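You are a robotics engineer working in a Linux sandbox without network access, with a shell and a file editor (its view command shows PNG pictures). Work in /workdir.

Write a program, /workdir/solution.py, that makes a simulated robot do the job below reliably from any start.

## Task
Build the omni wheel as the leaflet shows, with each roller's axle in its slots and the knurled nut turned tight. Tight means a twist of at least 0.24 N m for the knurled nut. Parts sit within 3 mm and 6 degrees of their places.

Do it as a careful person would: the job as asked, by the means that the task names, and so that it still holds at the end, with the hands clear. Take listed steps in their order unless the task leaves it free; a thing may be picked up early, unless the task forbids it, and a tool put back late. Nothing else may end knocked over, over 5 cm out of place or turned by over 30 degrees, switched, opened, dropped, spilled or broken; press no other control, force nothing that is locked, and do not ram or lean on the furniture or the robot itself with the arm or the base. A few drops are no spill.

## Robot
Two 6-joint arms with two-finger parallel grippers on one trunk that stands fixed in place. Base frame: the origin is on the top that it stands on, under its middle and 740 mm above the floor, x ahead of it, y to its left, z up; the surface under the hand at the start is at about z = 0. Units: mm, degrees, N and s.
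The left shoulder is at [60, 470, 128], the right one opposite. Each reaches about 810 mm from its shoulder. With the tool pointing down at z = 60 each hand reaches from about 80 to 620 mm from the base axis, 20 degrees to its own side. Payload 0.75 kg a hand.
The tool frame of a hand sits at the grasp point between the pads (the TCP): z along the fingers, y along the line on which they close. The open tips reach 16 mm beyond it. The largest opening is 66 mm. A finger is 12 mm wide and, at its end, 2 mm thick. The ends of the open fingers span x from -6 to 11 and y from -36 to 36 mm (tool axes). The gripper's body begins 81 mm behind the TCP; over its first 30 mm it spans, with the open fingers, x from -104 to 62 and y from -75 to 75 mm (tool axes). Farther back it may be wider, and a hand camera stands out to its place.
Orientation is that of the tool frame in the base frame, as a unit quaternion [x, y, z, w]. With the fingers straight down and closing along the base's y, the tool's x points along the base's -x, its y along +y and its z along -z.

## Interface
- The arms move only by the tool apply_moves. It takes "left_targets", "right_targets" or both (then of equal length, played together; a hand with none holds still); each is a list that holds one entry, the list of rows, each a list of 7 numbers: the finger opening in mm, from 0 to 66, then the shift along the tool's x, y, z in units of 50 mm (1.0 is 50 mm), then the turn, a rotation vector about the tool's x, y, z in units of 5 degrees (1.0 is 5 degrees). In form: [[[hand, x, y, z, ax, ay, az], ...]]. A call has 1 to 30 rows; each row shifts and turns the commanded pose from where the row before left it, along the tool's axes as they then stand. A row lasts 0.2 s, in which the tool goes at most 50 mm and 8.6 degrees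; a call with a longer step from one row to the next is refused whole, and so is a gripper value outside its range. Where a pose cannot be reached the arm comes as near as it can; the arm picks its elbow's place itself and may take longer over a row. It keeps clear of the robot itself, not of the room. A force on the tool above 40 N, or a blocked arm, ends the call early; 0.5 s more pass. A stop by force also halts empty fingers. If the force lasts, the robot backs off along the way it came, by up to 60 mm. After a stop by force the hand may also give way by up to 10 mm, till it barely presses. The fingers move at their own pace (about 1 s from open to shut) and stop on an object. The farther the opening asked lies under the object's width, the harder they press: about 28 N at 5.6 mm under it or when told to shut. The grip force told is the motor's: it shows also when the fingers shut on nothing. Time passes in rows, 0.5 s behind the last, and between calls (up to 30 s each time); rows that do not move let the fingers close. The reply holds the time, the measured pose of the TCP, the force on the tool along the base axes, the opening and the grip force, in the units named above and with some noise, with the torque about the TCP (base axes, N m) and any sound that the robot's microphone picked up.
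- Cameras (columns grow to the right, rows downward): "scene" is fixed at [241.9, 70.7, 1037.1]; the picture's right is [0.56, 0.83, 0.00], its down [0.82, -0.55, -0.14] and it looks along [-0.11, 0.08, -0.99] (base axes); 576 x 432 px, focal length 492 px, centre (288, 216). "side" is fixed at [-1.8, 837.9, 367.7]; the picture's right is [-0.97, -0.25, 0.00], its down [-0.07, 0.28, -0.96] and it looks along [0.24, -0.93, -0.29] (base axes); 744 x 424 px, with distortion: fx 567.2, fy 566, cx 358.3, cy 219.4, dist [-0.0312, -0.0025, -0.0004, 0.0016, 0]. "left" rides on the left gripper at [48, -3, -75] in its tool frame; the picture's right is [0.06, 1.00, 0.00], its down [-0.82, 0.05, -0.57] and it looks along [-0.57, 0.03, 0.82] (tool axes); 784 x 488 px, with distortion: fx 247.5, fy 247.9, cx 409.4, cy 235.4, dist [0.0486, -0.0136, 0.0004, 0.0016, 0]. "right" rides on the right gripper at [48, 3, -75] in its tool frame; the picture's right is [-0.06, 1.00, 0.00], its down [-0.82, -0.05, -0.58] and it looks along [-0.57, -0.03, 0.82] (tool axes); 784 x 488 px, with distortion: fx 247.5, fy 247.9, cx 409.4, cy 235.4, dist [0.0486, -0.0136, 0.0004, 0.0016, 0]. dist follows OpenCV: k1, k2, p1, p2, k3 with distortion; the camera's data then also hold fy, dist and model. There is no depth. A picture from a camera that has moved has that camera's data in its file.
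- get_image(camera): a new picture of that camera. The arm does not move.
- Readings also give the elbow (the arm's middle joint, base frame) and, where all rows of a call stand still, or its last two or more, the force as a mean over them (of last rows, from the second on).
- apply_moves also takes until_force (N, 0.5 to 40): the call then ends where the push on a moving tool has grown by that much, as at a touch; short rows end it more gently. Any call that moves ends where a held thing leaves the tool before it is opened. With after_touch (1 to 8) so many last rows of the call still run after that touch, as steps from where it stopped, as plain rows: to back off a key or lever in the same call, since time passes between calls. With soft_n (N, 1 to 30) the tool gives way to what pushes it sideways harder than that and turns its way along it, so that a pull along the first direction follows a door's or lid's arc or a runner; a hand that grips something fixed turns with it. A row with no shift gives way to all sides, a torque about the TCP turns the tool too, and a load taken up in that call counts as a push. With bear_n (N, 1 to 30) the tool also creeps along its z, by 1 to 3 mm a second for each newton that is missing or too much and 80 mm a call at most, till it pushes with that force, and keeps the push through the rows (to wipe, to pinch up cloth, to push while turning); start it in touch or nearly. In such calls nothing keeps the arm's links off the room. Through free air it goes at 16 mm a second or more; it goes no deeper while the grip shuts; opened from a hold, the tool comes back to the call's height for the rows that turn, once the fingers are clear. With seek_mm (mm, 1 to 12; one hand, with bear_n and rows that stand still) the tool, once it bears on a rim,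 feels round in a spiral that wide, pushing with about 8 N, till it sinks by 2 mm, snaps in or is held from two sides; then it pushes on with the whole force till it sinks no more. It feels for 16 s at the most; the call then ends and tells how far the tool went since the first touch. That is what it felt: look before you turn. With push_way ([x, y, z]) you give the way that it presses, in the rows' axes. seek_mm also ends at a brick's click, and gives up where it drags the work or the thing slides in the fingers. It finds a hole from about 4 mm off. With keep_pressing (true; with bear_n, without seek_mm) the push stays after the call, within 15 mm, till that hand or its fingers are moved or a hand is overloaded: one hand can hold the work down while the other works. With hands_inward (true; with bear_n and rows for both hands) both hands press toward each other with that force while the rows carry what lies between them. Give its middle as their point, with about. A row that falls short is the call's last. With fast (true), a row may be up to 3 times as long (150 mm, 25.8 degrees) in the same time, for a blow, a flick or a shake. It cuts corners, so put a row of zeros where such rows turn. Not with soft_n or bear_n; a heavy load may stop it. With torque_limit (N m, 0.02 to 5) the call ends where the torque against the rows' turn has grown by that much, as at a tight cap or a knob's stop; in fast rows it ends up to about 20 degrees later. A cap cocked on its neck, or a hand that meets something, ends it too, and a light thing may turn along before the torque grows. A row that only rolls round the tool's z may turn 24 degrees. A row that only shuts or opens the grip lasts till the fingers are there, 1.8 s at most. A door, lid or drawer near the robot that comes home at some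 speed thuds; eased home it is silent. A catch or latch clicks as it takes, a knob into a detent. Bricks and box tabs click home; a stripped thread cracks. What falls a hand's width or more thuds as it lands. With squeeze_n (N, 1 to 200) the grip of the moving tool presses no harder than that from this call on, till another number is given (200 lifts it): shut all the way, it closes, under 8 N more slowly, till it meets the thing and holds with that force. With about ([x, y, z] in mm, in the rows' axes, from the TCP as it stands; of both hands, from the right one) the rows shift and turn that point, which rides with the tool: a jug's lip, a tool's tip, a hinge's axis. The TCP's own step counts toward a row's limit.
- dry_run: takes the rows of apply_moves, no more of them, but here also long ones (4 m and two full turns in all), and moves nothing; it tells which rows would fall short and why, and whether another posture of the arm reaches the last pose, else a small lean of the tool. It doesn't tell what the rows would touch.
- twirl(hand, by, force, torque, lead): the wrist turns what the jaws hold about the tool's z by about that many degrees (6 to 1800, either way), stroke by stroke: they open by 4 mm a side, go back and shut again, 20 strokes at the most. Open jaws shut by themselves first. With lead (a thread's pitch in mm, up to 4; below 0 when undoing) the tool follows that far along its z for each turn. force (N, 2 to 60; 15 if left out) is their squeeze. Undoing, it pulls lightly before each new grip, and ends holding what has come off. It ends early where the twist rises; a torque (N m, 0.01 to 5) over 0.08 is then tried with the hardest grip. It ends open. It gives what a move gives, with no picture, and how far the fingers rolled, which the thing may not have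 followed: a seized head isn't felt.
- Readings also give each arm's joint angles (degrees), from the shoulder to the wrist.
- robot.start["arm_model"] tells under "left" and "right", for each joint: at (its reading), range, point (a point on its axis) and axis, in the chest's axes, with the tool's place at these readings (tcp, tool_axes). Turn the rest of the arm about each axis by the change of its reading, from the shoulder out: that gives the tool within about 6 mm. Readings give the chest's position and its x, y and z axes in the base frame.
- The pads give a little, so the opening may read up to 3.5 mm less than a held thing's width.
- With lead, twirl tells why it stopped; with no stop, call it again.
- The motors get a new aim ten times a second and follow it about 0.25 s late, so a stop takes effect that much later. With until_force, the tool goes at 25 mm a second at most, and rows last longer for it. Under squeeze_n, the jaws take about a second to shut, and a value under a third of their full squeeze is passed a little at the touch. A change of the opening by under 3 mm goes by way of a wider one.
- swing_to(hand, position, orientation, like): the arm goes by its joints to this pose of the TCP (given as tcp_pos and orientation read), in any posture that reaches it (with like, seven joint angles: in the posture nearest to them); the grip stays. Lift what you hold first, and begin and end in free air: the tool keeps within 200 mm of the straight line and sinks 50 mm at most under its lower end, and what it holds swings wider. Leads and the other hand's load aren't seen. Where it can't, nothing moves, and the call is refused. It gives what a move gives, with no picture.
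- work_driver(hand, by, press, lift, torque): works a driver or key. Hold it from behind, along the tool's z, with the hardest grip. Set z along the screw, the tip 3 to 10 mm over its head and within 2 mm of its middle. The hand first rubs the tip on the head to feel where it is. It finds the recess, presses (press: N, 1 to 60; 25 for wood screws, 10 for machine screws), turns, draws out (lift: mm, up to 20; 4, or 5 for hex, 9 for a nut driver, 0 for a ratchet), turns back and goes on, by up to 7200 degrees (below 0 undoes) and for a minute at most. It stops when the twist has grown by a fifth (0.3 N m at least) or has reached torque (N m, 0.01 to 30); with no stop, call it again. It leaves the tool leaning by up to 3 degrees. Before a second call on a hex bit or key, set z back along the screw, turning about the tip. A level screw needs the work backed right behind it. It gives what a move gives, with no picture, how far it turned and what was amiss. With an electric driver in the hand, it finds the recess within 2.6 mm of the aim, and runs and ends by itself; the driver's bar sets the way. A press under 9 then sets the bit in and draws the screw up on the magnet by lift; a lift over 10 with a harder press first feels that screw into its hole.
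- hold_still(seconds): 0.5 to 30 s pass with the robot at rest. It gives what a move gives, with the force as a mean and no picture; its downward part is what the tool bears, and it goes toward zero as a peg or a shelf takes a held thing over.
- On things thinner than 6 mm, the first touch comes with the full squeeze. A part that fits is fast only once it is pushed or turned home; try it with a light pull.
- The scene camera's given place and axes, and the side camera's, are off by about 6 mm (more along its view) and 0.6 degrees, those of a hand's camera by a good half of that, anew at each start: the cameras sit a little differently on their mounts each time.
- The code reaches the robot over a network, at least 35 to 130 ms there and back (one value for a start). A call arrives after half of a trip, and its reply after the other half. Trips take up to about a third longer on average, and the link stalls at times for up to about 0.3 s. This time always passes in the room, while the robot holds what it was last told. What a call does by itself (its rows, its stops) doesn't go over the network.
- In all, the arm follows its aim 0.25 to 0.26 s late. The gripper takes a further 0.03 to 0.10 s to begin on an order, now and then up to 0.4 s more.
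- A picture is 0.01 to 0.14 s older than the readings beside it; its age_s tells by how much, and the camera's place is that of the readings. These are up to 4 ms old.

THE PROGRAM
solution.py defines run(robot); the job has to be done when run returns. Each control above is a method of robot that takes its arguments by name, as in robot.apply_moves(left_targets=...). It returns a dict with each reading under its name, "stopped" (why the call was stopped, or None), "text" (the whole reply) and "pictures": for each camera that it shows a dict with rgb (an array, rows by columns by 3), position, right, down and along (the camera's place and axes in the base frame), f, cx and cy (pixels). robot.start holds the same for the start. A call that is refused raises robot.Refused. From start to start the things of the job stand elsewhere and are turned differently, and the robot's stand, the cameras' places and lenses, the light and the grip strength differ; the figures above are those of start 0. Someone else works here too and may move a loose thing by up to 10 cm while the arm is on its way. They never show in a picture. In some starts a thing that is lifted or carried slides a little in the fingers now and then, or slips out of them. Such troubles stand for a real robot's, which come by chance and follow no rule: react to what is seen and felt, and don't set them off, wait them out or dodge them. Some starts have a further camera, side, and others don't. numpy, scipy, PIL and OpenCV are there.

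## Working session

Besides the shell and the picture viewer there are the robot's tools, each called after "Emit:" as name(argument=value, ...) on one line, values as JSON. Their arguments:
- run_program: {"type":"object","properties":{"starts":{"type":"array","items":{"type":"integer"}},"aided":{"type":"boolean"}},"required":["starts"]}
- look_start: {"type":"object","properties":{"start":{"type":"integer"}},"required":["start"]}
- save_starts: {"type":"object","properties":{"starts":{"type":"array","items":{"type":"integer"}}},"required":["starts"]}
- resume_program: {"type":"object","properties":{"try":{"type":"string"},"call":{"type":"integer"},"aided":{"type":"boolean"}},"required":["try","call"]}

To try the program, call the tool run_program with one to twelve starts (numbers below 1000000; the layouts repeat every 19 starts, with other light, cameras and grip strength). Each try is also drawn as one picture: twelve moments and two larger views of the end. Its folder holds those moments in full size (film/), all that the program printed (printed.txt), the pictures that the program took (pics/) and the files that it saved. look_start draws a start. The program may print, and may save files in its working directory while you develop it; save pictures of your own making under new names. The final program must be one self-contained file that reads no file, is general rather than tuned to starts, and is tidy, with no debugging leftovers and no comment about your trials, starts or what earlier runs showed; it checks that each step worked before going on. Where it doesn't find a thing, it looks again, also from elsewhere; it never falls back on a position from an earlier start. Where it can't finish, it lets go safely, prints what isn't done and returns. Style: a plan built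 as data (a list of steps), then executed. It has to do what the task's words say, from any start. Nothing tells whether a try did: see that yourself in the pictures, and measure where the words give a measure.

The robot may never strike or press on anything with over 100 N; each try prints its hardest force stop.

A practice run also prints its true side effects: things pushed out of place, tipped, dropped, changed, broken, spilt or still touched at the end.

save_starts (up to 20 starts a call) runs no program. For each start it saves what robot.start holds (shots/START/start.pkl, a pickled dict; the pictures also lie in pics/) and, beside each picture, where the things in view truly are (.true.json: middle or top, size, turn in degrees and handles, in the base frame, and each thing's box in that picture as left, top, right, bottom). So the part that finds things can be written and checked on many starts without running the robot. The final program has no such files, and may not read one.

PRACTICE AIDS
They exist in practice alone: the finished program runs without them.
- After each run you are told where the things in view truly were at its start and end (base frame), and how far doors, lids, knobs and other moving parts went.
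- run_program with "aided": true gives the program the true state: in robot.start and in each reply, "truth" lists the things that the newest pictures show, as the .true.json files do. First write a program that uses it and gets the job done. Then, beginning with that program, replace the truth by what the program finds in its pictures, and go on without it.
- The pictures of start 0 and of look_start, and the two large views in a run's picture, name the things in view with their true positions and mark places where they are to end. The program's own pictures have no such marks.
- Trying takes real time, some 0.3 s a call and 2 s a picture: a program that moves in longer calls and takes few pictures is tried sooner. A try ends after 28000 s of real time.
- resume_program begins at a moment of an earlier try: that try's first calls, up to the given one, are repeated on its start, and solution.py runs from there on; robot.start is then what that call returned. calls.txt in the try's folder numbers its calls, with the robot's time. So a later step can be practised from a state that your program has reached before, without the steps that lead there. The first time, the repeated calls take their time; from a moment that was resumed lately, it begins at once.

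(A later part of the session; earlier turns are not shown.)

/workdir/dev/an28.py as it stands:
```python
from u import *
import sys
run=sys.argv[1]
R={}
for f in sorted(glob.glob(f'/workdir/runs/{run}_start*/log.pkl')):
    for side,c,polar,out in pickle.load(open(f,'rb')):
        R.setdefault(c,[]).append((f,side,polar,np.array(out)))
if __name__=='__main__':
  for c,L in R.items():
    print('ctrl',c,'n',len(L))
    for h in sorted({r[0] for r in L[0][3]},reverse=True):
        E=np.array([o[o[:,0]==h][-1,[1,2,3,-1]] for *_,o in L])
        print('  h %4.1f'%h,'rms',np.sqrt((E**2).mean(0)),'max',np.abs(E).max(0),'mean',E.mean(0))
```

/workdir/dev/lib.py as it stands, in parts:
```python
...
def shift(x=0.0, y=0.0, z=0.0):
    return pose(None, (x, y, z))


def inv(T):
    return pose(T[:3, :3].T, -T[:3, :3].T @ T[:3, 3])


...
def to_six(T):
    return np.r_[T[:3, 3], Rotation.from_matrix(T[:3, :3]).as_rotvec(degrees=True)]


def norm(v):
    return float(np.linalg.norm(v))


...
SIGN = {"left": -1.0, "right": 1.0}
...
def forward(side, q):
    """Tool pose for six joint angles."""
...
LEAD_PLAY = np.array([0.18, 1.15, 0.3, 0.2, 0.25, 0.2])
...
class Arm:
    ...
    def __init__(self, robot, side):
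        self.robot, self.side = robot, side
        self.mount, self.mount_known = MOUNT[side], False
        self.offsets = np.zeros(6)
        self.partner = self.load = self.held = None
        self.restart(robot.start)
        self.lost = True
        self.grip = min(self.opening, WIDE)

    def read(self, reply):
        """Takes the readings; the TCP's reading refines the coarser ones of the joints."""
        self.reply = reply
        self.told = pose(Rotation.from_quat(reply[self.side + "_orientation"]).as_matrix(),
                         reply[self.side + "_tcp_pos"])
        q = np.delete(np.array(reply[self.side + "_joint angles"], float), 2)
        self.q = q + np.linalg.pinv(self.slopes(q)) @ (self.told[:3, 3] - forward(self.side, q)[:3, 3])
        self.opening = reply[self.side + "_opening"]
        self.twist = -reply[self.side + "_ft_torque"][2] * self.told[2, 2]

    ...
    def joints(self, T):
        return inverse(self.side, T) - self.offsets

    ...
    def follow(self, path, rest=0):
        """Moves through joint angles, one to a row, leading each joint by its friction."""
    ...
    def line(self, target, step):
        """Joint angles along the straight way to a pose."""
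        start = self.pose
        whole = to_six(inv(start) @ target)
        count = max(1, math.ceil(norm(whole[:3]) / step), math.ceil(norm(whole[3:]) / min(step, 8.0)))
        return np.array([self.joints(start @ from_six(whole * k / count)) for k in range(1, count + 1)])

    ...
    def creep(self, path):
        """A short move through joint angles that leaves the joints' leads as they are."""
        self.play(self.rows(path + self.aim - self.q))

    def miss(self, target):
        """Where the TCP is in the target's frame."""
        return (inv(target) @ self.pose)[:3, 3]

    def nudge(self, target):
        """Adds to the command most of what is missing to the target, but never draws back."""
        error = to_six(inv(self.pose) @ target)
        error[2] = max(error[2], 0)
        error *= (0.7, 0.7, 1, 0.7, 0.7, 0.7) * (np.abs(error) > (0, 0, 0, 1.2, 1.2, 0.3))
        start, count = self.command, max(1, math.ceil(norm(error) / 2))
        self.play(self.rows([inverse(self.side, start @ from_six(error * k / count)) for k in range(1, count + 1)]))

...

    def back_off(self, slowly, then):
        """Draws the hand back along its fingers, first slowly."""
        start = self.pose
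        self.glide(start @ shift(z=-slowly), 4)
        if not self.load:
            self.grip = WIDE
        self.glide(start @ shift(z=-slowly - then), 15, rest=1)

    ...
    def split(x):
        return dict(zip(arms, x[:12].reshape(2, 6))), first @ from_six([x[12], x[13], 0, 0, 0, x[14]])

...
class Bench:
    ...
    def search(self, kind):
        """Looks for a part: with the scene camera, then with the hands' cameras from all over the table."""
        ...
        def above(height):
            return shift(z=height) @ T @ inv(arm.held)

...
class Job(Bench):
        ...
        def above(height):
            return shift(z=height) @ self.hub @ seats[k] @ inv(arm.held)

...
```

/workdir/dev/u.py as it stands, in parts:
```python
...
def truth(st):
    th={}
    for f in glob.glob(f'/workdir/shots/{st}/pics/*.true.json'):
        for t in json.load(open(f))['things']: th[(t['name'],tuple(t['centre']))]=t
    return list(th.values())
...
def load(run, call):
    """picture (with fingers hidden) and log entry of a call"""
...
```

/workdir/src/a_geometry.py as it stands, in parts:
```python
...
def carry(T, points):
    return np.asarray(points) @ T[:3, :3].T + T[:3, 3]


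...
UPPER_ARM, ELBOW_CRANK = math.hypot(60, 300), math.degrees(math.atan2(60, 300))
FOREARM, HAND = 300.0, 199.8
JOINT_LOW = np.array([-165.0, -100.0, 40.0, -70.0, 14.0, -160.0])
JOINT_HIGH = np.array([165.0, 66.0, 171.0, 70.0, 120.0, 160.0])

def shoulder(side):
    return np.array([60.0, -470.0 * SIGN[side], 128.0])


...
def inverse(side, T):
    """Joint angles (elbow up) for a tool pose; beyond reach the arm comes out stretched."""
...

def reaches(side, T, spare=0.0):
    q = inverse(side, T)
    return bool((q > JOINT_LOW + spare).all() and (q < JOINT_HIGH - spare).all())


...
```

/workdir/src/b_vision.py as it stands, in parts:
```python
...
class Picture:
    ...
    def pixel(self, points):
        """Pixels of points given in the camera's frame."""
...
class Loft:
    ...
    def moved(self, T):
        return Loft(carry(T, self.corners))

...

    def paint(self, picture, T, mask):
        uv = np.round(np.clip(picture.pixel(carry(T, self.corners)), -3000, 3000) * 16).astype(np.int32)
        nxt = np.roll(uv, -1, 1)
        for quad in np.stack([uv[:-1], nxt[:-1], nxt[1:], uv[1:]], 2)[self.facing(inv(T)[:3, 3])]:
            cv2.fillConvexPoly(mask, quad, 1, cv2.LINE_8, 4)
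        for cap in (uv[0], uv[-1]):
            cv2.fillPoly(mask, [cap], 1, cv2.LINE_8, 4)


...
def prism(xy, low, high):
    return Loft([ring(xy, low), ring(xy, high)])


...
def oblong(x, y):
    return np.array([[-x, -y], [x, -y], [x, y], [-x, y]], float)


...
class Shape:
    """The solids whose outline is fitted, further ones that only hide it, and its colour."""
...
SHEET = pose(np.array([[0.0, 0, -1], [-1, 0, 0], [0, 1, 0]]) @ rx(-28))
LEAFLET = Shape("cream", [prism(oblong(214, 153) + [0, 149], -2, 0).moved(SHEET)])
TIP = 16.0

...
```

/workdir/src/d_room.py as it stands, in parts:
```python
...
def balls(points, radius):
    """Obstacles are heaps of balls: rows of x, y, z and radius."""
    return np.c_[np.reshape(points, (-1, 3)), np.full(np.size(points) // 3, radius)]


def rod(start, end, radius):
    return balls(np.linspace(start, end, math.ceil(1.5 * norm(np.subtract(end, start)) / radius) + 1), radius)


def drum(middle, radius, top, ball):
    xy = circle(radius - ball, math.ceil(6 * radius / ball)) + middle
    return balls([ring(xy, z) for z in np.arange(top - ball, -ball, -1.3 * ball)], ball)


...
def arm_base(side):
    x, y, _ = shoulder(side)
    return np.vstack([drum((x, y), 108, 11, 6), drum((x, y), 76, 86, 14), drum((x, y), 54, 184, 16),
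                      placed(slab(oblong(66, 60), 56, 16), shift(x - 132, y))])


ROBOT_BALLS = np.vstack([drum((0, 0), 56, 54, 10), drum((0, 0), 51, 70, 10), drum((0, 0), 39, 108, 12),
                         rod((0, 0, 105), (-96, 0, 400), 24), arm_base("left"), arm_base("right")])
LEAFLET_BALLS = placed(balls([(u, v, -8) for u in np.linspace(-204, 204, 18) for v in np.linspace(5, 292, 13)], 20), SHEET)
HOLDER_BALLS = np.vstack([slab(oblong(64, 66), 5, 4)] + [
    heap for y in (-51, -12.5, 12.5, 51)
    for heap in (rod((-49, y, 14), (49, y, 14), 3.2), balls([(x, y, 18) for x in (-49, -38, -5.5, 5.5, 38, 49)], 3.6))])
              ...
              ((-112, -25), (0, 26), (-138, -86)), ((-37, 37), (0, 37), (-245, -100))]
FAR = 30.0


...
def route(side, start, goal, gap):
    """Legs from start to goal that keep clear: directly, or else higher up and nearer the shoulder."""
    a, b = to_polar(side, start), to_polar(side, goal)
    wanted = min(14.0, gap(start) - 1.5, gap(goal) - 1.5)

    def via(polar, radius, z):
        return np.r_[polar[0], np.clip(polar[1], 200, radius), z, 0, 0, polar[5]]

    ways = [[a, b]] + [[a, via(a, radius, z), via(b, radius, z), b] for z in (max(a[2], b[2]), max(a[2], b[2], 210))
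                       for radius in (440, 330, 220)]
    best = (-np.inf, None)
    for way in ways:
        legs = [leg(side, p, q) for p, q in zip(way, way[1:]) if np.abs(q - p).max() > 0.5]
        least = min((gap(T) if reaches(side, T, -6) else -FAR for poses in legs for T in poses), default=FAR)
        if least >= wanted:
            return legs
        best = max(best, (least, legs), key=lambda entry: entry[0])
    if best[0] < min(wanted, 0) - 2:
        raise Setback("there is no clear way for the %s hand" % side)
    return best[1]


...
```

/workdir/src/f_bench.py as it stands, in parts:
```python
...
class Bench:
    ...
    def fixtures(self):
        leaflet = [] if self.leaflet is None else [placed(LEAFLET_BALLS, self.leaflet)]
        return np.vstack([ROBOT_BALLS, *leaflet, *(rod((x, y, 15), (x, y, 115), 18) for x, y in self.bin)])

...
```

```bash
cd /workdir/dev && python3 - <<'E'
import sys; sys.argv=['x','028']
exec(open('an28.py').read().split("if __name__")[0])
def tau(side,q,F,M):
    T=forward(side,q); out=[]
    for e in np.eye(6):
        T2=forward(side,q+0.01*e)
        v=(T2[:3,3]-T[:3,3])/1000/np.radians(0.01); w=Rotation.from_matrix(T2[:3,:3]@T[:3,:3].T).as_rotvec()/np.radians(0.01)
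        out.append(-(v@F+w@M))
    return np.array(out)
A=[]
for c in (3,1):
  for n,(f,side,polar,o) in enumerate(R[c]):
    t=np.array([tau(side,r[10:16],r[16:19],r[19:22]) for r in o])
    A.append(np.c_[o[2:,4:10],t[2:]])
    if c==3 and n%6==1:
        print(f[18:26],side,np.round(polar))
        print(np.c_[o[:,:4],o[:,[4,5,6,8]],t[:,[0,1,2,4]],np.vstack([np.zeros(3),np.diff(o[:,[11,12,14]],axis=0)])])
A=np.vstack(A)
for j in range(6): print(j,'lead',A[:,j].mean().round(2),A[:,j].std().round(2),'tau',A[:,6+j].mean().round(2),A[:,6+j].std().round(2),'corr',np.corrcoef(A[:,j],A[:,6+j])[0,1].round(2))
E
```

```text
start23/ left [-58. 450.  72.   0.   0.  43.]
[[45.   -1.13 -0.38  0.8   0.26 -0.19 -0.44 -0.24  0.32 -0.82 -3.35 -2.01  0.    0.    0.  ]
 [28.   -0.72 -0.08  1.16 -0.17 -0.41  0.61 -0.81  0.07  1.71  1.91  0.41  0.96  1.81 -2.93]
 [23.    0.32  0.44 -0.04 -0.1  -0.56  0.84 -0.91 -0.22  1.8   1.66  0.2   0.5   0.46 -1.03]
 [19.   -0.86  0.83  0.16 -0.03 -0.39  0.6  -0.89 -0.23  1.66  1.51  0.11  0.07  0.66 -0.64]
 [15.   -0.36  0.87 -0.24  0.24 -0.46  0.68 -0.96  0.35  1.82  1.79  0.27  0.33  0.36 -0.74]
 [11.    0.21  0.27 -0.04  0.22 -0.51  0.75 -0.94  0.13  1.72  1.74  0.27  0.29  0.31 -0.69]
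 [ 7.5   0.35  0.3  -0.74  0.24 -0.68  0.86 -1.   -0.25  1.62  1.53  0.16  0.39  0.23 -0.48]
 [ 3.5  -0.22 -0.04 -0.14  0.22 -0.54  0.61 -0.77  0.5   1.56  1.2  -0.02  0.08  0.56 -0.72]
 [ 0.3   0.08 -0.12  0.56  0.21 -0.59  0.81 -1.01  0.48  1.25  0.97 -0.08  0.26  0.09 -0.29]]
start23/ right [ 58. 450.  72.   0.   0. -84.]
[[45.    0.48  0.59 -2.02  0.09 -0.7  -0.12 -0.22  0.15 -0.28 -1.38 -1.04  0.    0.    0.  ]
 [28.   -0.02  0.   -1.95 -0.12 -0.46  0.08 -0.08 -0.21  1.81  1.44  0.09  0.86  2.01 -2.72]
 [23.   -0.22 -0.24  0.75 -0.1  -0.34  0.05 -0.1  -0.4   1.29  1.01 -0.03  0.05  0.38 -0.49]
 [19.    0.42 -0.31  0.65 -0.07 -0.4   0.27 -0.27 -0.12  1.34  1.1   0.04  0.33  0.3  -0.67]
 [15.   -0.41 -1.07 -0.25  0.05 -0.27  0.03 -0.1  -0.19  1.59  1.15 -0.03  0.15  0.74 -0.89]
 [11.   -0.41 -0.12 -0.55  0.16 -0.28 -0.07  0.    0.38  1.    0.77 -0.04  0.24  0.49 -0.78]
 [ 7.5   0.4  -0.09  0.35  0.17 -0.41  0.21 -0.21  0.32  1.56  1.46  0.21  0.32  0.02 -0.34]
 [ 3.5  -0.46 -0.04 -0.75  0.17 -0.37 -0.01 -0.07 -0.07  0.95  0.75 -0.04  0.24  0.65 -0.81]
 [ 0.3   0.09  0.78 -0.05  0.08 -0.5   0.19 -0.26  0.31  1.06  1.    0.11  0.3   0.03 -0.28]]
start4/l left [-58. 450.  72.   0.   0.  55.]
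[[45.    0.23 -2.5  -1.11  0.03 -0.41 -0.41 -0.11  0.22 -0.92 -3.51 -2.01  0.    0.    0.  ]
 [28.   -0.01 -0.16 -0.22 -0.23 -0.38  0.31 -0.43 -0.27  1.64  1.63  0.23  0.84  1.88 -2.59]
 [23.   -0.9  -0.07 -1.02 -0.23 -0.32 -0.   -0.23 -0.03  1.57  1.65  0.28  0.2   0.85 -1.01]
 [19.   -0.12  0.03  0.18 -0.22 -0.48  0.29 -0.54  0.01  0.65  0.28 -0.31  0.34  0.03 -0.32]
 [15.    0.52 -0.26  1.28 -0.25 -0.45  0.5  -0.68 -0.12  1.82  1.48  0.02  0.22  0.24 -0.58]
 [11.    0.55 -0.03 -1.12 -0.24 -0.51  0.37 -0.38 -0.06  1.15  1.2   0.17  0.39  0.68 -1.11]
 [ 7.5  -0.15  0.17  0.18 -0.22 -0.43  0.28 -0.38 -0.06  1.93  1.76  0.19  0.08  0.33 -0.31]
 [ 3.5  -1.15  0.09 -0.12 -0.22 -0.28  0.01 -0.31  0.1   1.37  1.56  0.29  0.12  0.68 -0.78]
 [ 0.3  -0.31 -0.08 -0.32 -0.24 -0.45  0.21 -0.49 -0.24  1.85  1.62  0.13  0.37  0.1  -0.49]]
start4/l right [ 58. 380.  72.   0.   0. -30.]
[[45.    0.75 -2.25 -1.97  0.39 -0.51 -0.53  0.19  0.33 -0.56 -2.48 -1.23  0.    0.    0.  ]
 [28.   -0.05 -1.15 -0.72  0.31 -0.49  0.31 -0.29  0.13  1.29  1.11 -0.06  1.16  1.69 -2.59]
 [23.    0.13 -0.68 -0.52  0.34 -0.49  0.2  -0.06  0.63  1.3   1.32  0.1   0.31  0.58 -1.02]
 [19.    0.06 -0.38  0.48  0.33 -0.48  0.29 -0.2   0.13  1.31  0.94 -0.18  0.25  0.28 -0.47]
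 [15.   -0.54 -0.16  0.48  0.33 -0.32  0.17 -0.19 -0.02  1.42  1.29  0.01  0.19  0.58 -0.81]
 [11.   -0.54 -0.16 -0.22  0.35 -0.4   0.23 -0.36  0.26  1.21  1.18  0.04  0.44  0.38 -0.73]
 [ 7.5  -0.65  0.   -0.22  0.34 -0.41  0.2  -0.4   0.27  1.12  1.17  0.09  0.28  0.35 -0.62]
 [ 3.5  -0.2   0.41 -0.02  0.27 -0.44  0.24 -0.42  0.26  1.28  1.29  0.1   0.35  0.32 -0.76]
 [ 0.3   0.08  0.34  0.38  0.25 -0.45  0.34 -0.53  0.25  1.19  1.22  0.08  0.28  0.2  -0.49]]
start42/ left [ -61.  450.   72.    0.    0. -111.]
[[45.   -2.78 -1.19 -0.15 -0.02 -0.11 -0.75  0.05  0.08 -0.99 -3.23 -1.73  0.    0.    0.  ]
 [28.   -0.24 -1.38  0.95 -0.35 -0.19  0.24 -0.39  0.01  1.4   1.51  0.25  0.71  2.05 -3.64]
 [23.   -0.26  0.46 -0.65 -0.41 -0.27  0.23 -0.42 -0.49  1.67  1.51  0.13  0.44  0.64 -0.99]
 [19.    0.1   0.71  0.05 -0.36 -0.3   0.29 -0.43  0.08  1.55  1.36  0.05  0.24  0.29 -0.58]
 [15.   -0.08  0.58  0.15 -0.11 -0.23  0.21 -0.37  0.34  1.44  1.55  0.26  0.19  0.49 -0.71]
 [11.   -0.7   0.7   0.35 -0.06 -0.12  0.1  -0.43  0.1   1.68  1.72  0.28  0.16  0.51 -0.62]
 [ 7.5   0.1   0.49  0.25 -0.05 -0.16  0.21 -0.47  0.33  1.48  1.45  0.17  0.3   0.26 -0.69]
 [ 3.5  -0.39  0.64 -0.55 -0.01 -0.16  0.11 -0.43 -0.39  1.86  1.72  0.23  0.3   0.5  -0.7 ]
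 [ 0.3   0.03 -0.05  0.75 -0.04 -0.15  0.24 -0.58 -0.12  0.91  1.07  0.15  0.18  0.1  -0.33]]
start42/ right [ 58. 380.  72.   0.   0.  -1.]
[[45.   -0.83  0.33 -2.28  0.02 -0.43 -0.58  0.02  0.13 -0.24 -2.34 -1.31  0.    0.    0.  ]
 [28.   -0.94 -0.29 -0.82 -0.15 -0.24 -0.04 -0.11 -0.2   1.42  1.36  0.08  0.87  2.02 -3.18]
 [23.   -0.19 -0.18  0.38 -0.14 -0.33  0.16 -0.34 -0.34  1.19  1.05 -0.04  0.4   0.25 -0.67]
 [19.   -0.23 -0.68  0.18 -0.05 -0.33  0.21 -0.44 -0.38  1.09  0.91 -0.06  0.34  0.41 -0.71]
 [15.    0.17 -0.19 -0.02  0.1  -0.31  0.17 -0.3   0.02  1.44  1.06 -0.14  0.3   0.46 -0.93]
 [11.   -0.41 -0.2   0.08  0.12 -0.28  0.14 -0.41 -0.05  1.02  1.03  0.06  0.29  0.42 -0.58]
 [ 7.5  -0.07  0.01 -0.52  0.09 -0.39  0.18 -0.41  0.69  1.11  0.99 -0.01  0.4   0.3  -0.7 ]
 [ 3.5  -0.23  0.27 -0.02  0.05 -0.33  0.1  -0.33  0.2   1.    0.96  0.01  0.24  0.41 -0.71]
 [ 0.3   0.44  0.33  0.28  0.03 -0.42  0.28 -0.46  0.39  1.18  1.04 -0.01  0.36  0.11 -0.47]]
0 lead -0.03 0.18 tau -0.03 0.29 corr 0.34
1 lead -0.99 0.94 tau 1.33 0.57 corr 0.3
2 lead 0.27 0.4 tau 1.79 1.13 corr 0.06
3 lead 0.01 0.13 tau -0.02 0.12 corr -0.24
4 lead -0.43 0.33 tau 0.81 1.19 corr 0.06
5 lead 0.0 0.25 tau 0.0 0.03 corr 0.4
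```

```bash
cd /workdir/dev && python3 - <<'E'
import sys; sys.argv=['x','028']
exec(open('an28.py').read().split("if __name__")[0])
def tau(side,q,F,M):
    T=forward(side,q); out=[]
    for e in np.eye(6):
        T2=forward(side,q+0.01*e)
        v=(T2[:3,3]-T[:3,3])/1000/np.radians(0.01); w=Rotation.from_matrix(T2[:3,:3]@T[:3,:3].T).as_rotvec()/np.radians(0.01)
        out.append(-(v@F+w@M))
    return np.array(out)
k=0
for n,(f,side,polar,o) in enumerate(R[3]):
    t=np.array([tau(side,r[10:16],r[16:19],r[19:22]) for r in o])
    if polar[1]>=530 and k<7:
        k+=1
        print(f[18:26],side,np.round(polar))
        print(np.c_[o[:,:4],o[:,[4,5,6,8]],t[:,[0,1,2,4]],np.vstack([np.zeros(3),np.diff(o[:,[11,12,14]],axis=0)])])
E
```

```text
start23/ left [ -61.  550.   72.    0.    0. -104.]
[[45.   -3.17 -0.44 -3.42  0.04 -0.4  -0.88  0.11  0.14 -2.5  -4.06 -2.91  0.    0.    0.  ]
 [28.    0.13 -0.35  2.39 -0.21 -2.61  0.67 -0.76 -0.38  1.74  4.11  3.23 -0.13  2.38 -3.2 ]
 [23.   -0.13 -0.21 -0.11 -0.25 -2.47  0.4  -0.57 -0.97  1.82  4.04  3.03 -0.08  1.58 -1.54]
 [19.   -0.71 -0.   -0.81 -0.25 -2.38  0.07 -0.42  0.21  1.93  4.24  3.15 -0.04  0.97 -0.86]
 [15.    0.1   0.01  2.49 -0.25 -2.3   0.41 -0.67 -0.03  1.57  3.7   2.77 -0.02  0.17 -0.41]
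 [11.    0.56  0.21  2.59 -0.22 -2.13  0.6  -0.78 -0.67  1.49  3.25  2.34 -0.03  0.8  -0.99]
 [ 7.5   0.92  0.24  2.19 -0.2  -1.89  0.56 -0.63  0.06  1.47  3.    2.06 -0.09  0.91 -1.1 ]
 [ 3.5   0.96  0.33  2.09 -0.18 -1.67  0.56 -0.56 -0.17  2.08  3.26  1.99 -0.03  0.83 -0.95]
 [ 0.3   0.02  0.28  0.99 -0.17 -1.47  0.37 -0.54  0.45  1.2   2.37  1.57 -0.02  0.87 -0.72]]
start23/ left [-61. 560.  72.   0.   0. 109.]
[[45.   -1.14  0.33 -4.38  0.1  -0.31 -1.24  0.78 -0.   -2.94 -4.66 -3.6   0.    0.    0.  ]
 [28.   -0.92 -0.88 -2.08  0.06 -2.86  0.27 -0.46 -0.01  1.69  4.36  3.85 -0.12  3.06 -2.93]
 [23.   -0.42 -0.82  1.92 -0.18 -2.78  0.5  -0.68 -0.08  0.24  1.63  1.59 -0.11  0.39 -0.5 ]
 [19.   -0.   -0.48  1.32 -0.2  -2.75  0.69 -0.82 -0.28  1.48  3.96  3.42 -0.07  1.02 -1.1 ]
 [15.    0.07 -0.75 -0.38 -0.25 -2.7   0.53 -0.64  0.39  2.03  4.15  3.27 -0.05  1.18 -1.19]
 [11.   -0.44 -0.23 -0.28 -0.24 -2.61  0.3  -0.57 -0.16  1.82  4.11  3.33 -0.07  0.88 -0.74]
 [ 7.5  -0.25 -0.11  0.92 -0.24 -2.54  0.35 -0.65 -0.55  1.71  3.99  3.2  -0.04  0.51 -0.57]
 [ 3.5   0.3   0.27  1.62 -0.2  -2.43  0.44 -0.65 -0.36  2.12  4.12  3.1  -0.05  0.72 -0.91]
 [ 0.3   0.26  0.41  2.02 -0.17 -2.26  0.52 -0.76 -0.07  1.55  3.49  2.72 -0.07  0.67 -0.69]]
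start23/ right [ 65. 560.  72.   0.   0. -48.]
[[45.   -0.04 -0.24 -3.29 -0.01 -0.94  0.22 -0.59  0.61 -2.27 -4.03 -3.37  0.    0.    0.  ]
 [28.   -0.49 -0.77 -4.2   0.04 -3.18  0.48 -0.61  0.16  1.4   4.08  3.8   0.04  3.37 -2.86]
 [23.   -0.4  -0.73  1.1   0.07 -3.11  0.57 -0.74 -0.09  0.91  2.89  2.73 -0.09  0.1  -0.11]
 [19.   -0.31 -0.46  0.3   0.08 -3.17  0.73 -0.91  0.47  1.92  4.27  3.65 -0.04  1.   -0.97]
 [15.    0.01 -0.43 -0.3   0.09 -2.77 -0.06 -0.14 -0.02  1.59  4.22  3.68 -0.45  1.73 -1.7 ]
 [11.   -0.25  0.12 -0.6   0.06 -2.62 -0.46  0.17  0.23  0.6   3.74  3.71 -0.16  1.13 -1.03]
 [ 7.5  -0.25  0.12  1.4   0.06 -2.52 -0.38  0.04 -0.22 -1.44 -0.69  0.12 -0.09  0.46 -0.45]
 [ 3.5   0.03  0.47  0.7   0.02 -2.47 -0.34  0.03 -0.06  0.48  2.19  2.04 -0.01  0.92 -1.04]
 [ 0.3   0.29  0.37  0.7   0.   -2.41 -0.32  0.07  0.23  0.81  3.48  3.2  -0.01  0.64 -0.75]]
start23/ right [  62.  550.   72.    0.    0. -108.]
[[45.    0.29 -0.25 -4.71  0.31 -0.29 -1.34  0.65  0.19 -2.18 -4.09 -3.04  0.    0.    0.  ]
 [28.   -0.19  0.49 -3.62  0.11 -0.71  0.31 -0.32  0.19  0.91  0.18 -0.38  0.31  2.43 -2.37]
 [23.    0.08  0.41  0.78  0.09 -0.76  0.54 -0.5  -0.18  1.65  1.2   0.23  0.05  0.02 -0.11]
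 [19.    0.21  0.59 -0.02  0.05 -0.77  0.57 -0.46 -0.06  2.    1.44  0.28  0.04  0.84 -0.93]
 [15.   -0.68  0.35 -2.92  0.05 -0.84  0.13 -0.19 -0.39  1.67  1.58  0.58  0.11  1.13 -0.98]
 [11.   -0.77  0.3   0.88  0.04 -0.84  0.29 -0.49 -0.05  0.29 -1.06 -1.31  0.01  0.01  0.01]
 [ 7.5  -0.1   0.31 -2.62  0.02 -1.14  0.34 -0.37  0.15  1.43  1.48  0.64  0.37  0.67 -1.02]
 [ 3.5  -0.05  0.22 -0.72  0.02 -1.11  0.14 -0.15  0.09  1.01  1.33  0.71 -0.01  0.42 -0.48]
 [ 0.3  -0.18  0.27 -0.72  0.   -1.12  0.02 -0.06  0.22  1.14  1.44  0.74  0.06  0.49 -0.54]]
start4/l left [-59. 530.  72.   0.   0. -34.]
[[45.   -5.32  0.83 -3.67  0.15 -0.05 -1.54  0.44  0.4  -1.67 -4.32 -3.04  0.    0.    0.  ]
 [28.   -1.57  0.22 -4.25  0.18 -0.56 -0.13 -0.21 -0.14  2.18  2.07  0.64  0.45  2.56 -4.06]
 [23.   -1.96 -0.24 -0.45  0.15 -0.58 -0.18 -0.49  0.02  0.71 -0.66 -1.17  0.04  0.15 -0.07]
 [19.   -0.27 -0.34 -0.35  0.12 -0.46 -0.48  0.04 -0.15  2.23  2.17  0.68 -0.02  0.78 -1.41]
 [15.    0.28 -0.2   1.75  0.12 -0.33 -0.37 -0.   -0.03  2.04  1.56  0.21  0.01  0.36 -0.59]
 [11.    0.35 -0.47  1.05  0.08 -0.21 -0.38  0.02 -0.    2.06  1.6   0.24  0.11  0.71 -0.9 ]
 [ 7.5   0.08 -0.54  0.25  0.05 -0.13 -0.46  0.07 -0.15  1.69  1.47  0.33  0.12  0.61 -0.7 ]
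 [ 3.5   0.08 -0.54 -0.45  0.02 -0.16 -0.5   0.12 -0.04  1.94  1.89  0.55  0.22  0.51 -0.7 ]
 [ 0.3   0.13 -0.46  0.75 -0.   -0.11 -0.44  0.05  0.43  1.93  1.79  0.5   0.08  0.24 -0.34]]
start4/l left [ -57.  550.   72.    0.    0. -112.]
[[45.   -2.3  -1.69 -4.43 -0.01 -0.22 -1.27  0.53  0.18 -2.09 -4.32 -3.33  0.    0.    0.  ]
 [28.    0.52 -1.3  -0.81 -0.37 -2.68  0.22 -0.29 -0.55  1.48  4.05  3.28 -0.03  2.59 -3.19]
 [23.   -0.2   2.74 -1.91 -0.23 -2.55 -0.38  0.18 -0.08  1.75  4.73  3.77 -0.09  1.34 -1.17]
 [19.   -0.44  1.46  2.69 -0.   -2.5   0.04 -0.36  0.28 -0.66 -0.05  0.35 -0.03 -0.07  0.14]
 [15.    1.13  0.57  5.99 -0.03 -2.35  0.9  -0.94  0.24  1.12  2.68  2.   -0.05  0.24 -0.69]
 [11.    0.7  -0.1  -0.41 -0.06 -2.08  0.32 -0.33  0.03  1.15  2.85  2.1  -0.08  2.13 -2.18]
 [ 7.5   0.53  0.01  0.89 -0.06 -1.98  0.31 -0.3   0.13  1.64  3.23  2.21 -0.01  0.45 -0.45]
 [ 3.5  -0.28  0.05  0.29 -0.06 -1.8   0.04 -0.19  0.22  1.22  2.98  2.14 -0.04  0.95 -0.84]
 [ 0.3  -1.08 -0.26 -0.51 -0.08 -1.64 -0.36 -0.04  0.05  1.05  2.23  1.49 -0.05  0.87 -0.76]]
start4/l right [  64.  550.   72.    0.    0. -108.]
[[45.    0.56  0.09 -3.91  0.29 -0.9  -0.1  -0.02 -0.02 -2.05 -3.93 -3.    0.    0.    0.  ]
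 [28.    0.41  0.91  0.06  0.11 -2.83  0.64 -0.57 -0.15  1.46  3.71  3.05  0.08  2.35 -2.24]
 [23.   -0.22  0.6  -2.24 -0.13 -2.82  0.18 -0.21 -0.55  1.71  4.11  3.26 -0.01  1.42 -1.28]
 [19.    0.5   0.29  1.76 -0.13 -2.77  0.43 -0.3  -0.33  0.97  3.01  2.49 -0.04  0.07 -0.27]
 [15.    0.05  0.07 -0.74 -0.11 -2.73  0.2  -0.12 -0.14  1.5   3.67  2.86  0.01  1.23 -1.18]
 [11.   -0.63 -1.05 -0.34 -0.01 -2.67  0.03 -0.12 -0.12  1.11  3.65  3.04 -0.01  0.71 -0.58]
 [ 7.5  -0.58 -0.92  0.66  0.25 -2.57 -0.02 -0.15 -0.01  1.06  3.6   2.98 -0.04  0.56 -0.62]
 [ 3.5   0.41  0.02  4.86  0.21 -2.41  0.62 -0.71  0.09  0.16  1.46  1.33 -0.06  0.07 -0.35]
 [ 0.3   0.45  0.38  0.86  0.16 -2.24  0.46 -0.49  0.43  1.1   2.8   2.11  0.01  1.36 -1.55]]
```

```bash
cd /workdir
for s in 44 47 50; do head -12 runs/027_start$s/trace.txt | cut -c1-200; echo; done; cat dev/t_state.py
```

```text
  0     0 survey
  0     0   search lower hub
  0     0         resume
  2     3         move left to (240.9 363.4 250.0 h180.0 t0.0) miss [ 3.5  1.3 -4.8] roll -31
  3     6         move left to (270.0 470.0 250.0 h180.0 t0.0) miss [ 1.5  1.  -0. ] roll 0
  3     6         resume
  5    10         STOPPED stopped in row 12 (right hand): the arm was blocked (upper arm on something outside); the commanded pose is now the measured one
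  5    10         !! move stopped in row 12 (right hand): the arm was blocked (upper arm on something outside); the commanded pose is now the measured one
  5    10       !! overlook stopped in row 12 (right hand): the arm was blocked (upper arm on something outside); the commanded pose is now the measured one
  5    10     !! search stopped in row 12 (right hand): the arm was blocked (upper arm on something outside); the commanded pose is now the measured one
  5    10   !! survey stopped in row 12 (right hand): the arm was blocked (upper arm on something outside); the commanded pose is now the measured one
  5    10 free_hands

  0     0 survey
  0     0   search lower hub
  0     0         resume
  2     3         move left to (255.4 393.1 250.0 h179.9 t0.0) miss [ 3.4  1.7 -4.8] roll -21
  3     5         move left to (270.0 470.0 250.0 h180.0 t0.0) miss [1.6 1.7 0.4] roll 0
  3     5         resume
  5     9         STOPPED stopped in row 13 (right hand): the arm was blocked (upper arm on something outside); the commanded pose is now the measured one
  5     9         !! move stopped in row 13 (right hand): the arm was blocked (upper arm on something outside); the commanded pose is now the measured one
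  5     9       !! overlook stopped in row 13 (right hand): the arm was blocked (upper arm on something outside); the commanded pose is now the measured one
  5     9     !! search stopped in row 13 (right hand): the arm was blocked (upper arm on something outside); the commanded pose is now the measured one
  5     9   !! survey stopped in row 13 (right hand): the arm was blocked (upper arm on something outside); the commanded pose is now the measured one
  5     9 free_hands

  0     0 survey
  0     0   search lower hub
  0     0         resume
  2     4         move left to (244.9 370.4 250.0 h180.0 t0.0) miss [ 3.9  2.4 -5.9] roll -28
  3     6         move left to (270.0 470.0 250.0 h180.0 t0.0) miss [1.9 0.9 0.3] roll 0
  3     6         resume
  5    10         STOPPED stopped in row 13 (right hand): the arm was blocked (upper arm on something outside); the commanded pose is now the measured one
  5    10         !! move stopped in row 13 (right hand): the arm was blocked (upper arm on something outside); the commanded pose is now the measured one
  5    10       !! overlook stopped in row 13 (right hand): the arm was blocked (upper arm on something outside); the commanded pose is now the measured one
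  5    10     !! search stopped in row 13 (right hand): the arm was blocked (upper arm on something outside); the commanded pose is now the measured one
  5    10   !! survey stopped in row 13 (right hand): the arm was blocked (upper arm on something outside); the commanded pose is now the measured one
  5    10 free_hands

STATE = [[[-0.059409486571564286, -0.8155935750803511, -0.5755672273444306, 50.226866825253836], [0.9982261399397251, -0.05078285887284422, -0.03107530829674178, 0.8967087165654846], [-0.003884127487603201, -0.5763924197388031, 0.8171638097843701, -81.6866559912431], [0.0, 0.0, 0.0, 1.0]], [-1.4915589837655886e-05, 0.4685803922138041, -0.6835535158110855, -4.115061336711878, -0.4873069202806777, -5.728596696078409], [[0.9340045596050784, -0.35726108469426593, 0.0, 336.77865919762667], [0.35726108469426593, 0.9340045596050784, 0.0, -0.5720482285899529], [0.0, 0.0, 1.0, 0.0], [0.0, 0.0, 0.0, 1.0]], [[-0.5787452598117078, -0.8139886580337362, -0.04976332824398451, 322.2345357103469], [-0.8154185240881114, 0.5766972548644633, 0.05012890190058347, 5.404756843765703], [-0.012105982795535594, 0.06958980402495095, -0.9975022327575627, 82.94977583565273], [0.0, 0.0, 0.0, 1.0]], [[-0.4840045631814044, -0.8750654734473174, 0.0, 336.2264417211685], [-0.8750654734473173, 0.48400456318140445, 0.0, -1.703344294941026], [0.0, 0.0, -1.0, 66.70022518065298], [0.0, 0.0, 0.0, 1.0]], [[-0.7682951109447511, -0.6400351224108496, 0.008812750928149855, -1.2073014233544441], [-0.6400851093224048, 0.7682890110475162, -0.00480086735441982, -0.05451873022803966], [-0.003698015970331949, -0.009329393557971915, -0.9999496422789106, 20.70022518065298], [0.0, 0.0, 0.0, 1.0]]]
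```

```bash
cd /workdir && cat > solution.py <<'E'
def run(robot):
    print(robot.start["right_joint angles"], robot.start["right_tcp_pos"], robot.start["right_elbow"])
E
cd dev && python3 - <<'E'
from u import *
for st in range(19):
    s=pickle.load(open(f'../shots/{st}/start.pkl','rb'))
    print(st,s['left_joint angles'][:2],s['left_tcp_pos'],s['right_joint angles'][:2],s['right_tcp_pos'], [(t['name'],t['centre']) for t in truth(st) if t['name'] not in ('roller','lower hub','upper hub','knurled nut','roller holder','leaflet','parts bin')])
E
```

```text
0 [36.6, -8.4] [301.0, 291.3, 321.8] [55.1, 34.0] [349.5, -55.0, 214.0] []
1 [26.8, 8.5] [417.8, 290.0, 215.0] [53.2, 23.4] [341.6, -93.9, 214.5] []
2 [50.8, 11.3] [320.9, 149.6, 236.1] [52.6, 20.1] [336.9, -108.1, 214.5] []
3 [35.4, -17.4] [264.3, 325.0, 324.7] [64.1, 42.6] [289.4, 2.6, 212.3] []
4 [40.6, 7.6] [361.1, 212.1, 215.1] [52.7, 20.9] [337.9, -104.9, 214.2] []
5 [52.7, 21.6] [339.5, 102.8, 213.1] [39.1, 1.9] [342.6, -240.0, 267.2] []
6 [49.0, -2.3] [283.0, 213.5, 286.8] [54.4, 30.0] [347.8, -68.8, 213.7] [('tape measure', [590.0, -390.0, 33.0])]
7 [37.6, -4.0] [321.5, 268.7, 290.6] [54.7, 31.7] [348.6, -62.5, 212.0] []
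8 [41.8, 12.2] [372.3, 191.1, 214.6] [60.4, 17.7] [275.7, -90.6, 270.0] []
9 [14.2, -2.0] [394.9, 385.4, 257.6] [63.9, 40.9] [290.2, -0.6, 211.9] []
10 [24.9, -8.3] [343.5, 338.9, 269.1] [0.1, -3.8] [396.0, -469.7, 204.3] [('tape measure', [590.0, -490.0, 33.0])]
11 [49.9, 6.5] [309.4, 173.8, 267.6] [51.5, 14.2] [327.3, -134.8, 215.3] []
12 [38.7, 0.1] [336.3, 248.9, 275.6] [54.2, 28.6] [346.2, -73.5, 212.8] [('tape measure', [590.0, -390.0, 33.0])]
13 [51.2, 12.6] [324.5, 141.7, 214.3] [51.4, 13.7] [326.5, -136.9, 214.4] []
14 [51.4, 14.2] [327.4, 135.2, 214.6] [51.4, 14.1] [327.1, -135.5, 214.7] []
15 [48.8, -4.4] [268.5, 231.9, 334.3] [55.5, 36.7] [350.7, -47.5, 212.9] []
16 [39.1, 1.4] [342.6, 240.5, 243.8] [56.2, 43.2] [352.9, -33.0, 213.3] []
17 [42.2, 13.8] [376.0, 183.7, 214.1] [61.4, 24.3] [283.9, -59.4, 243.1] []
18 [37.1, -6.7] [310.4, 281.2, 305.5] [63.1, 34.3] [289.3, -18.4, 213.0] []
```

Emit:
resume_program(try="027_start44", call=5)

```text
start 44: the program ran to its end; ended at 10 s after 0 calls; force stops 0; side effects: none; picture: runs/029_start44/film.png
truly, at the start (base frame, mm): lower hub middle [209.0, 72.0, 23.0], turned -5.0 degrees; roller middle [65.0, 237.0, 12.0], turned -176.0 degrees; roller middle [296.0, 183.0, 12.0], turned 156.0 degrees; roller middle [229.0, 392.0, 11.0], turned 151.0 degrees; roller middle [88.0, 153.0, 12.0], turned -30.0 degrees; roller middle [371.0, 217.0, 12.0], turned 130.0 degrees; roller middle [431.0, 243.0, 12.0], turned -101.0 degrees; upper hub middle [213.0, -140.0, 10.0], turned -61.0 degrees; knurled nut middle [287.0, -357.0, 8.0], turned 1.0 degrees; leaflet middle [525.0, -48.0, 133.0], turned -80.0 degrees; roller holder middle [255.0, 280.0, 10.0], turned -90.0 degrees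; parts bin middle [540.0, 550.0, 63.0], turned -90.0 degrees; tape measure middle [590.0, -390.0, 33.0], turned -65.0 degrees
truly, at the end (base frame, mm): lower hub middle [209.0, 72.0, 23.0], turned -5.0 degrees; roller middle [65.0, 237.0, 12.0], turned -176.0 degrees; roller middle [296.0, 183.0, 12.0], turned 156.0 degrees; roller middle [229.0, 392.0, 11.0], turned 151.0 degrees; roller middle [88.0, 153.0, 12.0], turned -30.0 degrees; roller middle [371.0, 217.0, 12.0], turned 130.0 degrees; roller middle [431.0, 243.0, 12.0], turned -101.0 degrees; upper hub middle [213.0, -140.0, 10.0], turned -61.0 degrees; knurled nut middle [287.0, -357.0, 8.0], turned 1.0 degrees; roller holder middle [255.0, 280.0, 10.0], turned -90.0 degrees; parts bin middle [540.0, 550.0, 63.0], turned -90.0 degrees; leaflet middle [525.0, -48.0, 133.0], turned -80.0 degrees
[53.6, -22.0, 0.0, 109.1, 0.3, 93.3, 54.9] [202.5, -275.7, 244.0] [26.1, -516.0, 428.0]
```

Emit:
resume_program(try="027_start47", call=5)

```text
start 47: the program ran to its end; ended at 9 s after 0 calls; force stops 0; side effects: none; picture: runs/030_start47/film.png
truly, at the start (base frame, mm): lower hub middle [217.0, 71.0, 23.0], turned -102.0 degrees; roller middle [-4.0, 223.0, 12.0], turned 138.0 degrees; roller middle [390.0, 346.0, 12.0], turned 121.0 degrees; roller middle [313.0, 175.0, 12.0], turned 171.0 degrees; roller middle [94.0, 203.0, 12.0], turned 49.0 degrees; roller middle [348.0, 122.0, 12.0], turned 160.0 degrees; roller middle [79.0, 112.0, 12.0], turned -103.0 degrees; upper hub middle [201.0, -198.0, 10.0], turned 3.0 degrees; knurled nut middle [390.0, -135.0, 8.0], turned -124.0 degrees; leaflet middle [550.0, 78.0, 133.0], turned -94.0 degrees; roller holder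 middle [255.0, 280.0, 10.0], turned -90.0 degrees; parts bin middle [540.0, 550.0, 63.0], turned -90.0 degrees
truly, at the end (base frame, mm): lower hub middle [217.0, 71.0, 23.0], turned -102.0 degrees; roller middle [-4.0, 223.0, 12.0], turned 138.0 degrees; roller middle [390.0, 346.0, 12.0], turned 121.0 degrees; roller middle [313.0, 175.0, 12.0], turned 171.0 degrees; roller middle [94.0, 203.0, 12.0], turned 49.0 degrees; roller middle [348.0, 122.0, 12.0], turned 160.0 degrees; roller middle [79.0, 112.0, 12.0], turned -103.0 degrees; upper hub middle [201.0, -198.0, 10.0], turned 3.0 degrees; knurled nut middle [390.0, -135.0, 8.0], turned -124.0 degrees; roller holder middle [255.0, 280.0, 10.0], turned -90.0 degrees; parts bin middle [540.0, 550.0, 63.0], turned -90.0 degrees
[64.1, -22.0, 0.0, 108.9, 0.0, 93.7, 64.0] [164.6, -254.0, 245.0] [34.9, -521.1, 429.0]
```

```bash
cd /workdir && python3 - <<'E'
import re
def sub(path, old, new):
    s=open(path).read(); assert s.count(old)==1, (path, old, s.count(old)); open(path,'w').write(s.replace(old,new))
sub('src/a_geometry.py','''def reaches(side, T, spare=0.0):
    q = inverse(side, T)
    return bool((q > JOINT_LOW + spare).all() and (q < JOINT_HIGH - spare).all())
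''','''def elbow_room(q):
    """How far the upper arm, which leans back when the hand is drawn in, stays within the robot's footprint."""
    swing, lift = np.radians(q[:2])
    return FOOT - (20 - 300 * math.sin(lift)) * math.sin(swing) - 48 * abs(math.cos(swing))


def reaches(side, T, spare=0.0):
    q = inverse(side, T)
    return bool((q > JOINT_LOW + spare).all() and (q < JOINT_HIGH - spare).all() and elbow_room(q) > spare)
''')
sub('src/a_geometry.py','''FOREARM, HAND = 300.0, 199.8
JOINT_LOW = np.array([-165.0, -100.0, 40.0, -70.0, 14.0, -160.0])
''','''FOREARM, HAND, FOOT = 300.0, 199.8, 112.0
JOINT_LOW = np.array([-165.0, -33.0, 40.0, -70.0, 14.0, -160.0])
''')
sub('src/d_room.py','''ROBOT_BALLS = np.vstack([drum((0, 0), 56, 54, 10), drum((0, 0), 51, 70, 10), drum((0, 0), 39, 108, 12),
                         rod((0, 0, 105), (-96, 0, 400), 24), arm_base("left"), arm_base("right")])
''','''ROBOT_BALLS = np.vstack([drum((0, 0), 56, 54, 10), drum((0, 0), 51, 70, 10), drum((0, 0), 39, 108, 12),
                         rod((0, 0, 105), (-96, 0, 400), 24), arm_base("left"), arm_base("right")])
# Walls may stand right beside the robot's feet.
WALL_BALLS = balls([(0, side * (shoulder("left")[1] + FOOT + 1e5), 0) for side in (1, -1)], 1e5)
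''')
sub('src/d_room.py','''        return np.r_[polar[0], np.clip(polar[1], 200, radius), z, 0, 0, polar[5]]
''','''        return np.r_[polar[0], np.clip(polar[1], min(210 + 2 * abs(polar[0]), DRAWN_IN), radius), z, 0, 0, polar[5]]
''')
sub('src/d_room.py','''for radius in (440, 330, 220)]''','''for radius in (440, 360, DRAWN_IN)]''')
sub('src/d_room.py','''FAR = 30.0
''','''FAR, DRAWN_IN = 30.0, 290.0
''')
sub('src/d_room.py','''            return legs
        best = max(best, (least, legs), key=lambda entry: entry[0])''','''            return legs
        best = max(best, (least, legs), key=lambda entry: entry[0])''')
sub('src/b_vision.py' if 'def paint' in open('src/b_vision.py').read() else 'src/a_geometry.py','''        uv = np.round(np.clip(picture.pixel(carry(T, self.corners)), -3000, 3000) * 16).astype(np.int32)
''','''        local = carry(T, self.corners)
        if local[..., 2].min() < 3:
            return
        uv = np.round(np.clip(picture.pixel(local), -3000, 3000) * 16).astype(np.int32)
''')
sub('src/b_vision.py','''LEAFLET = Shape("cream", [prism(oblong(214, 153) + [0, 149], -2, 0).moved(SHEET)])
''','''LEAFLET = Shape("cream", [prism(oblong(27, 26) + [u, v], -2, 0).moved(SHEET)
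                          for u in np.linspace(-187, 187, 8) for v in np.linspace(22, 276, 6)])
''')
sub('src/f_bench.py','''np.vstack([ROBOT_BALLS, *leaflet,''','''np.vstack([ROBOT_BALLS, WALL_BALLS, *leaflet,''')
E
grep -n "def paint" -r src; cat build.py; cat dev/t2.py
```

```text
src/b_vision.py:99:    def paint(self, picture, T, mask):
import sys, glob
parts = sorted(glob.glob('src/*.py'))
extra = sys.argv[1:]
if extra and extra[0].startswith('upto='):
    parts = [p for p in parts if p[4] <= extra[0][5]]; extra = extra[1:]
text = ''.join(open(p).read() for p in parts + extra)
open('solution.py', 'w').write(text.rstrip('\n') + '\n')
open('dev/lib.py', 'w').write(''.join(open(p).read() for p in sorted(glob.glob('src/*.py'))))
from u import *
import re
for d in sorted(glob.glob('../runs/027_*')):
    run=d.split('/')[-1]
    lines=open(d+'/trace.txt').read().split('\n')
    exp=None
    for l in lines:
        m=re.search(r'approach (left|right) roller@\((\S+) (\S+) (\S+)',l)
        if m: exp=np.array([float(x) for x in m.groups()[1:]])
        if '!! approach the roller is not' in l:
            c=int(l.split()[0])
            p,e=load(run,c)
            tr=[np.array(t['centre']) for t in e[6] if t['name']=='roller']
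            dist=min([norm(t[:2]-exp[:2]) for t in tr] or [999])
            hub=e[7]['hub']
            h0=p.hidden.mean()
            fits=find_rollers(p,exp[:2],120); d0=min([norm(f.pose[:2,3]-exp[:2]) for f in fits] or [999])
            p.hide(LEAFLET,e[7]['leaflet'],2)
            fits=find_rollers(p,exp[:2],120); d1=min([norm(f.pose[:2,3]-exp[:2]) for f in fits] or [999])
            print(run[4:],c,exp,'true %.0f'%dist,'hub %.0f'%norm(exp[:2]-hub[:2,3]),'det %.0f %.0f'%(d0,d1),'hid %.2f %.2f'%(h0,p.hidden.mean()))
```

```bash
cd /workdir/dev && python3 - <<'E'
import sys; sys.argv=['x','028']
exec(open('an28.py').read().split("if __name__")[0])
for r in (380,450,500,530,550,560):
    F=np.vstack([o[2:,16:19] for c in (1,3) for f,side,polar,o in R[c] if polar[1]==r] or [np.zeros(3)])
    lags=[]
    for c in (1,3):
      for f,side,polar,o in R[c]:
        if polar[1]==r:
            lag=0;m=0
            for z in o[2:,3]: lag=max(lag+z-1,0); m=max(m,lag)
            lags.append(m)
    print(r,len(F),'Fz',F[:,2].min(),F[:,2].mean().round(1),F[:,2].max(),'lag',np.round(lags,1))
E
cd ..; grep -h "nudge" runs/027_*/trace.txt | python3 -c "
import sys,re,numpy as np
A=[]
for l in sys.stdin:
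    m=re.search(r'miss \[(.*?)\] F\[(.*?)\]',l); e=list(map(float,m[1].split())); F=list(map(float,m[2].split())); A.append((e[2],F[2]))
A=np.array(A)
print(np.histogram(A[:,1],bins=[-20,-4,0,2,4,6,8,10,12,14,16,20,25,50]))
for lo in (8,10,12,14,16,20): print(lo, np.round(np.sort(A[(A[:,1]>=lo)&(A[:,1]<lo+2+20*(lo==20)+2*(lo==16)),0]),1))
"
```

```text
380 84 Fz 1.8 3.6 5.2 lag [0.  0.  0.8 0.1 0.  0.  0.2 0.  0.  0.  0.  0. ]
450 154 Fz 0.8 3.6 4.8 lag [0.  0.4 0.1 0.  0.  0.  0.  0.1 0.  0.  0.  0.  0.  0.  0.  0.  0.3 0.  0.  0.  0.  0. ]
500 56 Fz 1.1 3.4 4.8 lag [0.2 0.2 1.1 0.  0.  0.2 1.4 0. ]
530 42 Fz -1.6 3.1 4.7 lag [0.  0.  3.  0.8 0.3 1.7]
550 126 Fz -2.6 1.7 4.8 lag [1.5 0.2 4.7 3.6 1.3 4.4 3.3 1.9 2.6 5.4 0.  6.7 3.9 2.7 3.  6.3 2.3 3.2]
560 42 Fz -4.7 0.9 2.8 lag [3.2 1.6 2.9 1.6 0.4 1.4]Traceback (most recent call last):
  File "<string>", line 5, in <module>
    m=re.search(r'miss \[(.*?)\] F\[(.*?)\]',l); e=list(map(float,m[1].split())); F=list(map(float,m[2].split())); A.append((e[2],F[2]))
                                                                  ~^^^
TypeError: 'NoneType' object is not subscriptable
```

```bash
cd /workdir && cat > dev/ed.py <<'E'
def sub(path, old, new):
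    path='/workdir/src/'+path+'.py'
    s=open(path).read(); assert s.count(old)==1, (path, old, s.count(old)); open(path,'w').write(s.replace(old,new))
def between(path, start, end, new):
    """replace from start up to (not including) end"""
    path='/workdir/src/'+path+'.py'
    s=open(path).read(); assert s.count(start)==1, (path, start, s.count(start))
    i=s.index(start); j=s.index(end,i+1) if end else len(s)
    open(path,'w').write(s[:i]+new+s[j:])
E
python3 - <<'E'
import sys; sys.path.insert(0,'dev')
from ed import *
between('e_arm','    def nudge(self, target):','    def back_off(self','''    def steer(self, above, height, share, step):
        """Joint angles, one to a row, that lead down to the pose above(height) and by this share sideways to it.

        Sideways they go by the swing and the wrist alone, so shoulder and elbow never turn back across their friction.
        """
        target = above(height)
        way = (target - above(height + 1))[:3, 3]
        across = np.eye(3) - np.outer(way, way)
        error = (target - self.pose)[:3, 3]
        q = self.joints(shift(*way * max(error @ way, 0)) @ self.pose)
        slopes = across @ self.slopes(q + self.offsets)[:, [0, 4]]
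        q[[0, 4]] += share * np.linalg.lstsq(slopes, across @ error, rcond=None)[0]
        roll = to_six(inv(forward(self.side, q + self.offsets)) @ target)[5]
        q[5] += SIGN[self.side] * share * roll * (abs(roll) > 0.3)
        return np.linspace(self.q, q, math.ceil(norm(error) / step) + 1)[1:]

    def lower(self, above, height):
        """The coarse start of a descent, which also takes up the joints' friction."""
        path = self.steer(above, height, 1.0, 7)
        self.swung = np.sign(path[-1, 0] - self.q[0])
        self.follow(path)

    def nudge(self, above, height):
        """A fine step of a descent; returns how far the hand has stayed behind."""
        path = self.steer(above, height, 0.5, 2)
        swing = path[-1, 0] - self.q[0]
        if abs(swing) > 0.04 and np.sign(swing) != self.swung:
            self.swung = np.sign(swing)
            path[:, 0] += 1.2 * self.swung * LEAD_PLAY[0]
        self.creep(path)
        return (self.pose - above(height))[:3, 3] @ (above(height + 1) - above(height))[:3, 3]

    def descend(self, above, heights, gate=None, within=1.7):
        """Nudges down through the poses above(height) and tells whether the hand got to the last.

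        It stops where something is in its way, and at the gate's height if it is not within so much of its line.
        """
        lag = 0.0
        for height in (*heights, heights[-1], heights[-1]):
            behind = self.nudge(above, height)
            lag = max(lag + behind - 1, 0)
            if height == heights[-1] and behind < 1.2:
                break
            if lag > 14 or behind > 2 and self.push > 14 or height == gate and norm(self.miss(above(height))[:2]) > within:
                return False
        return behind < 2

''')
sub('e_arm','''        self.twist = -reply''','''        self.push = reply[self.side + "_ft_force"][2]
        self.twist = -reply''')
sub('e_arm','''        self.offsets = np.zeros(6)
''','''        self.offsets, self.swung = np.zeros(6), 0
''')
E
```

```text
(no output)
```

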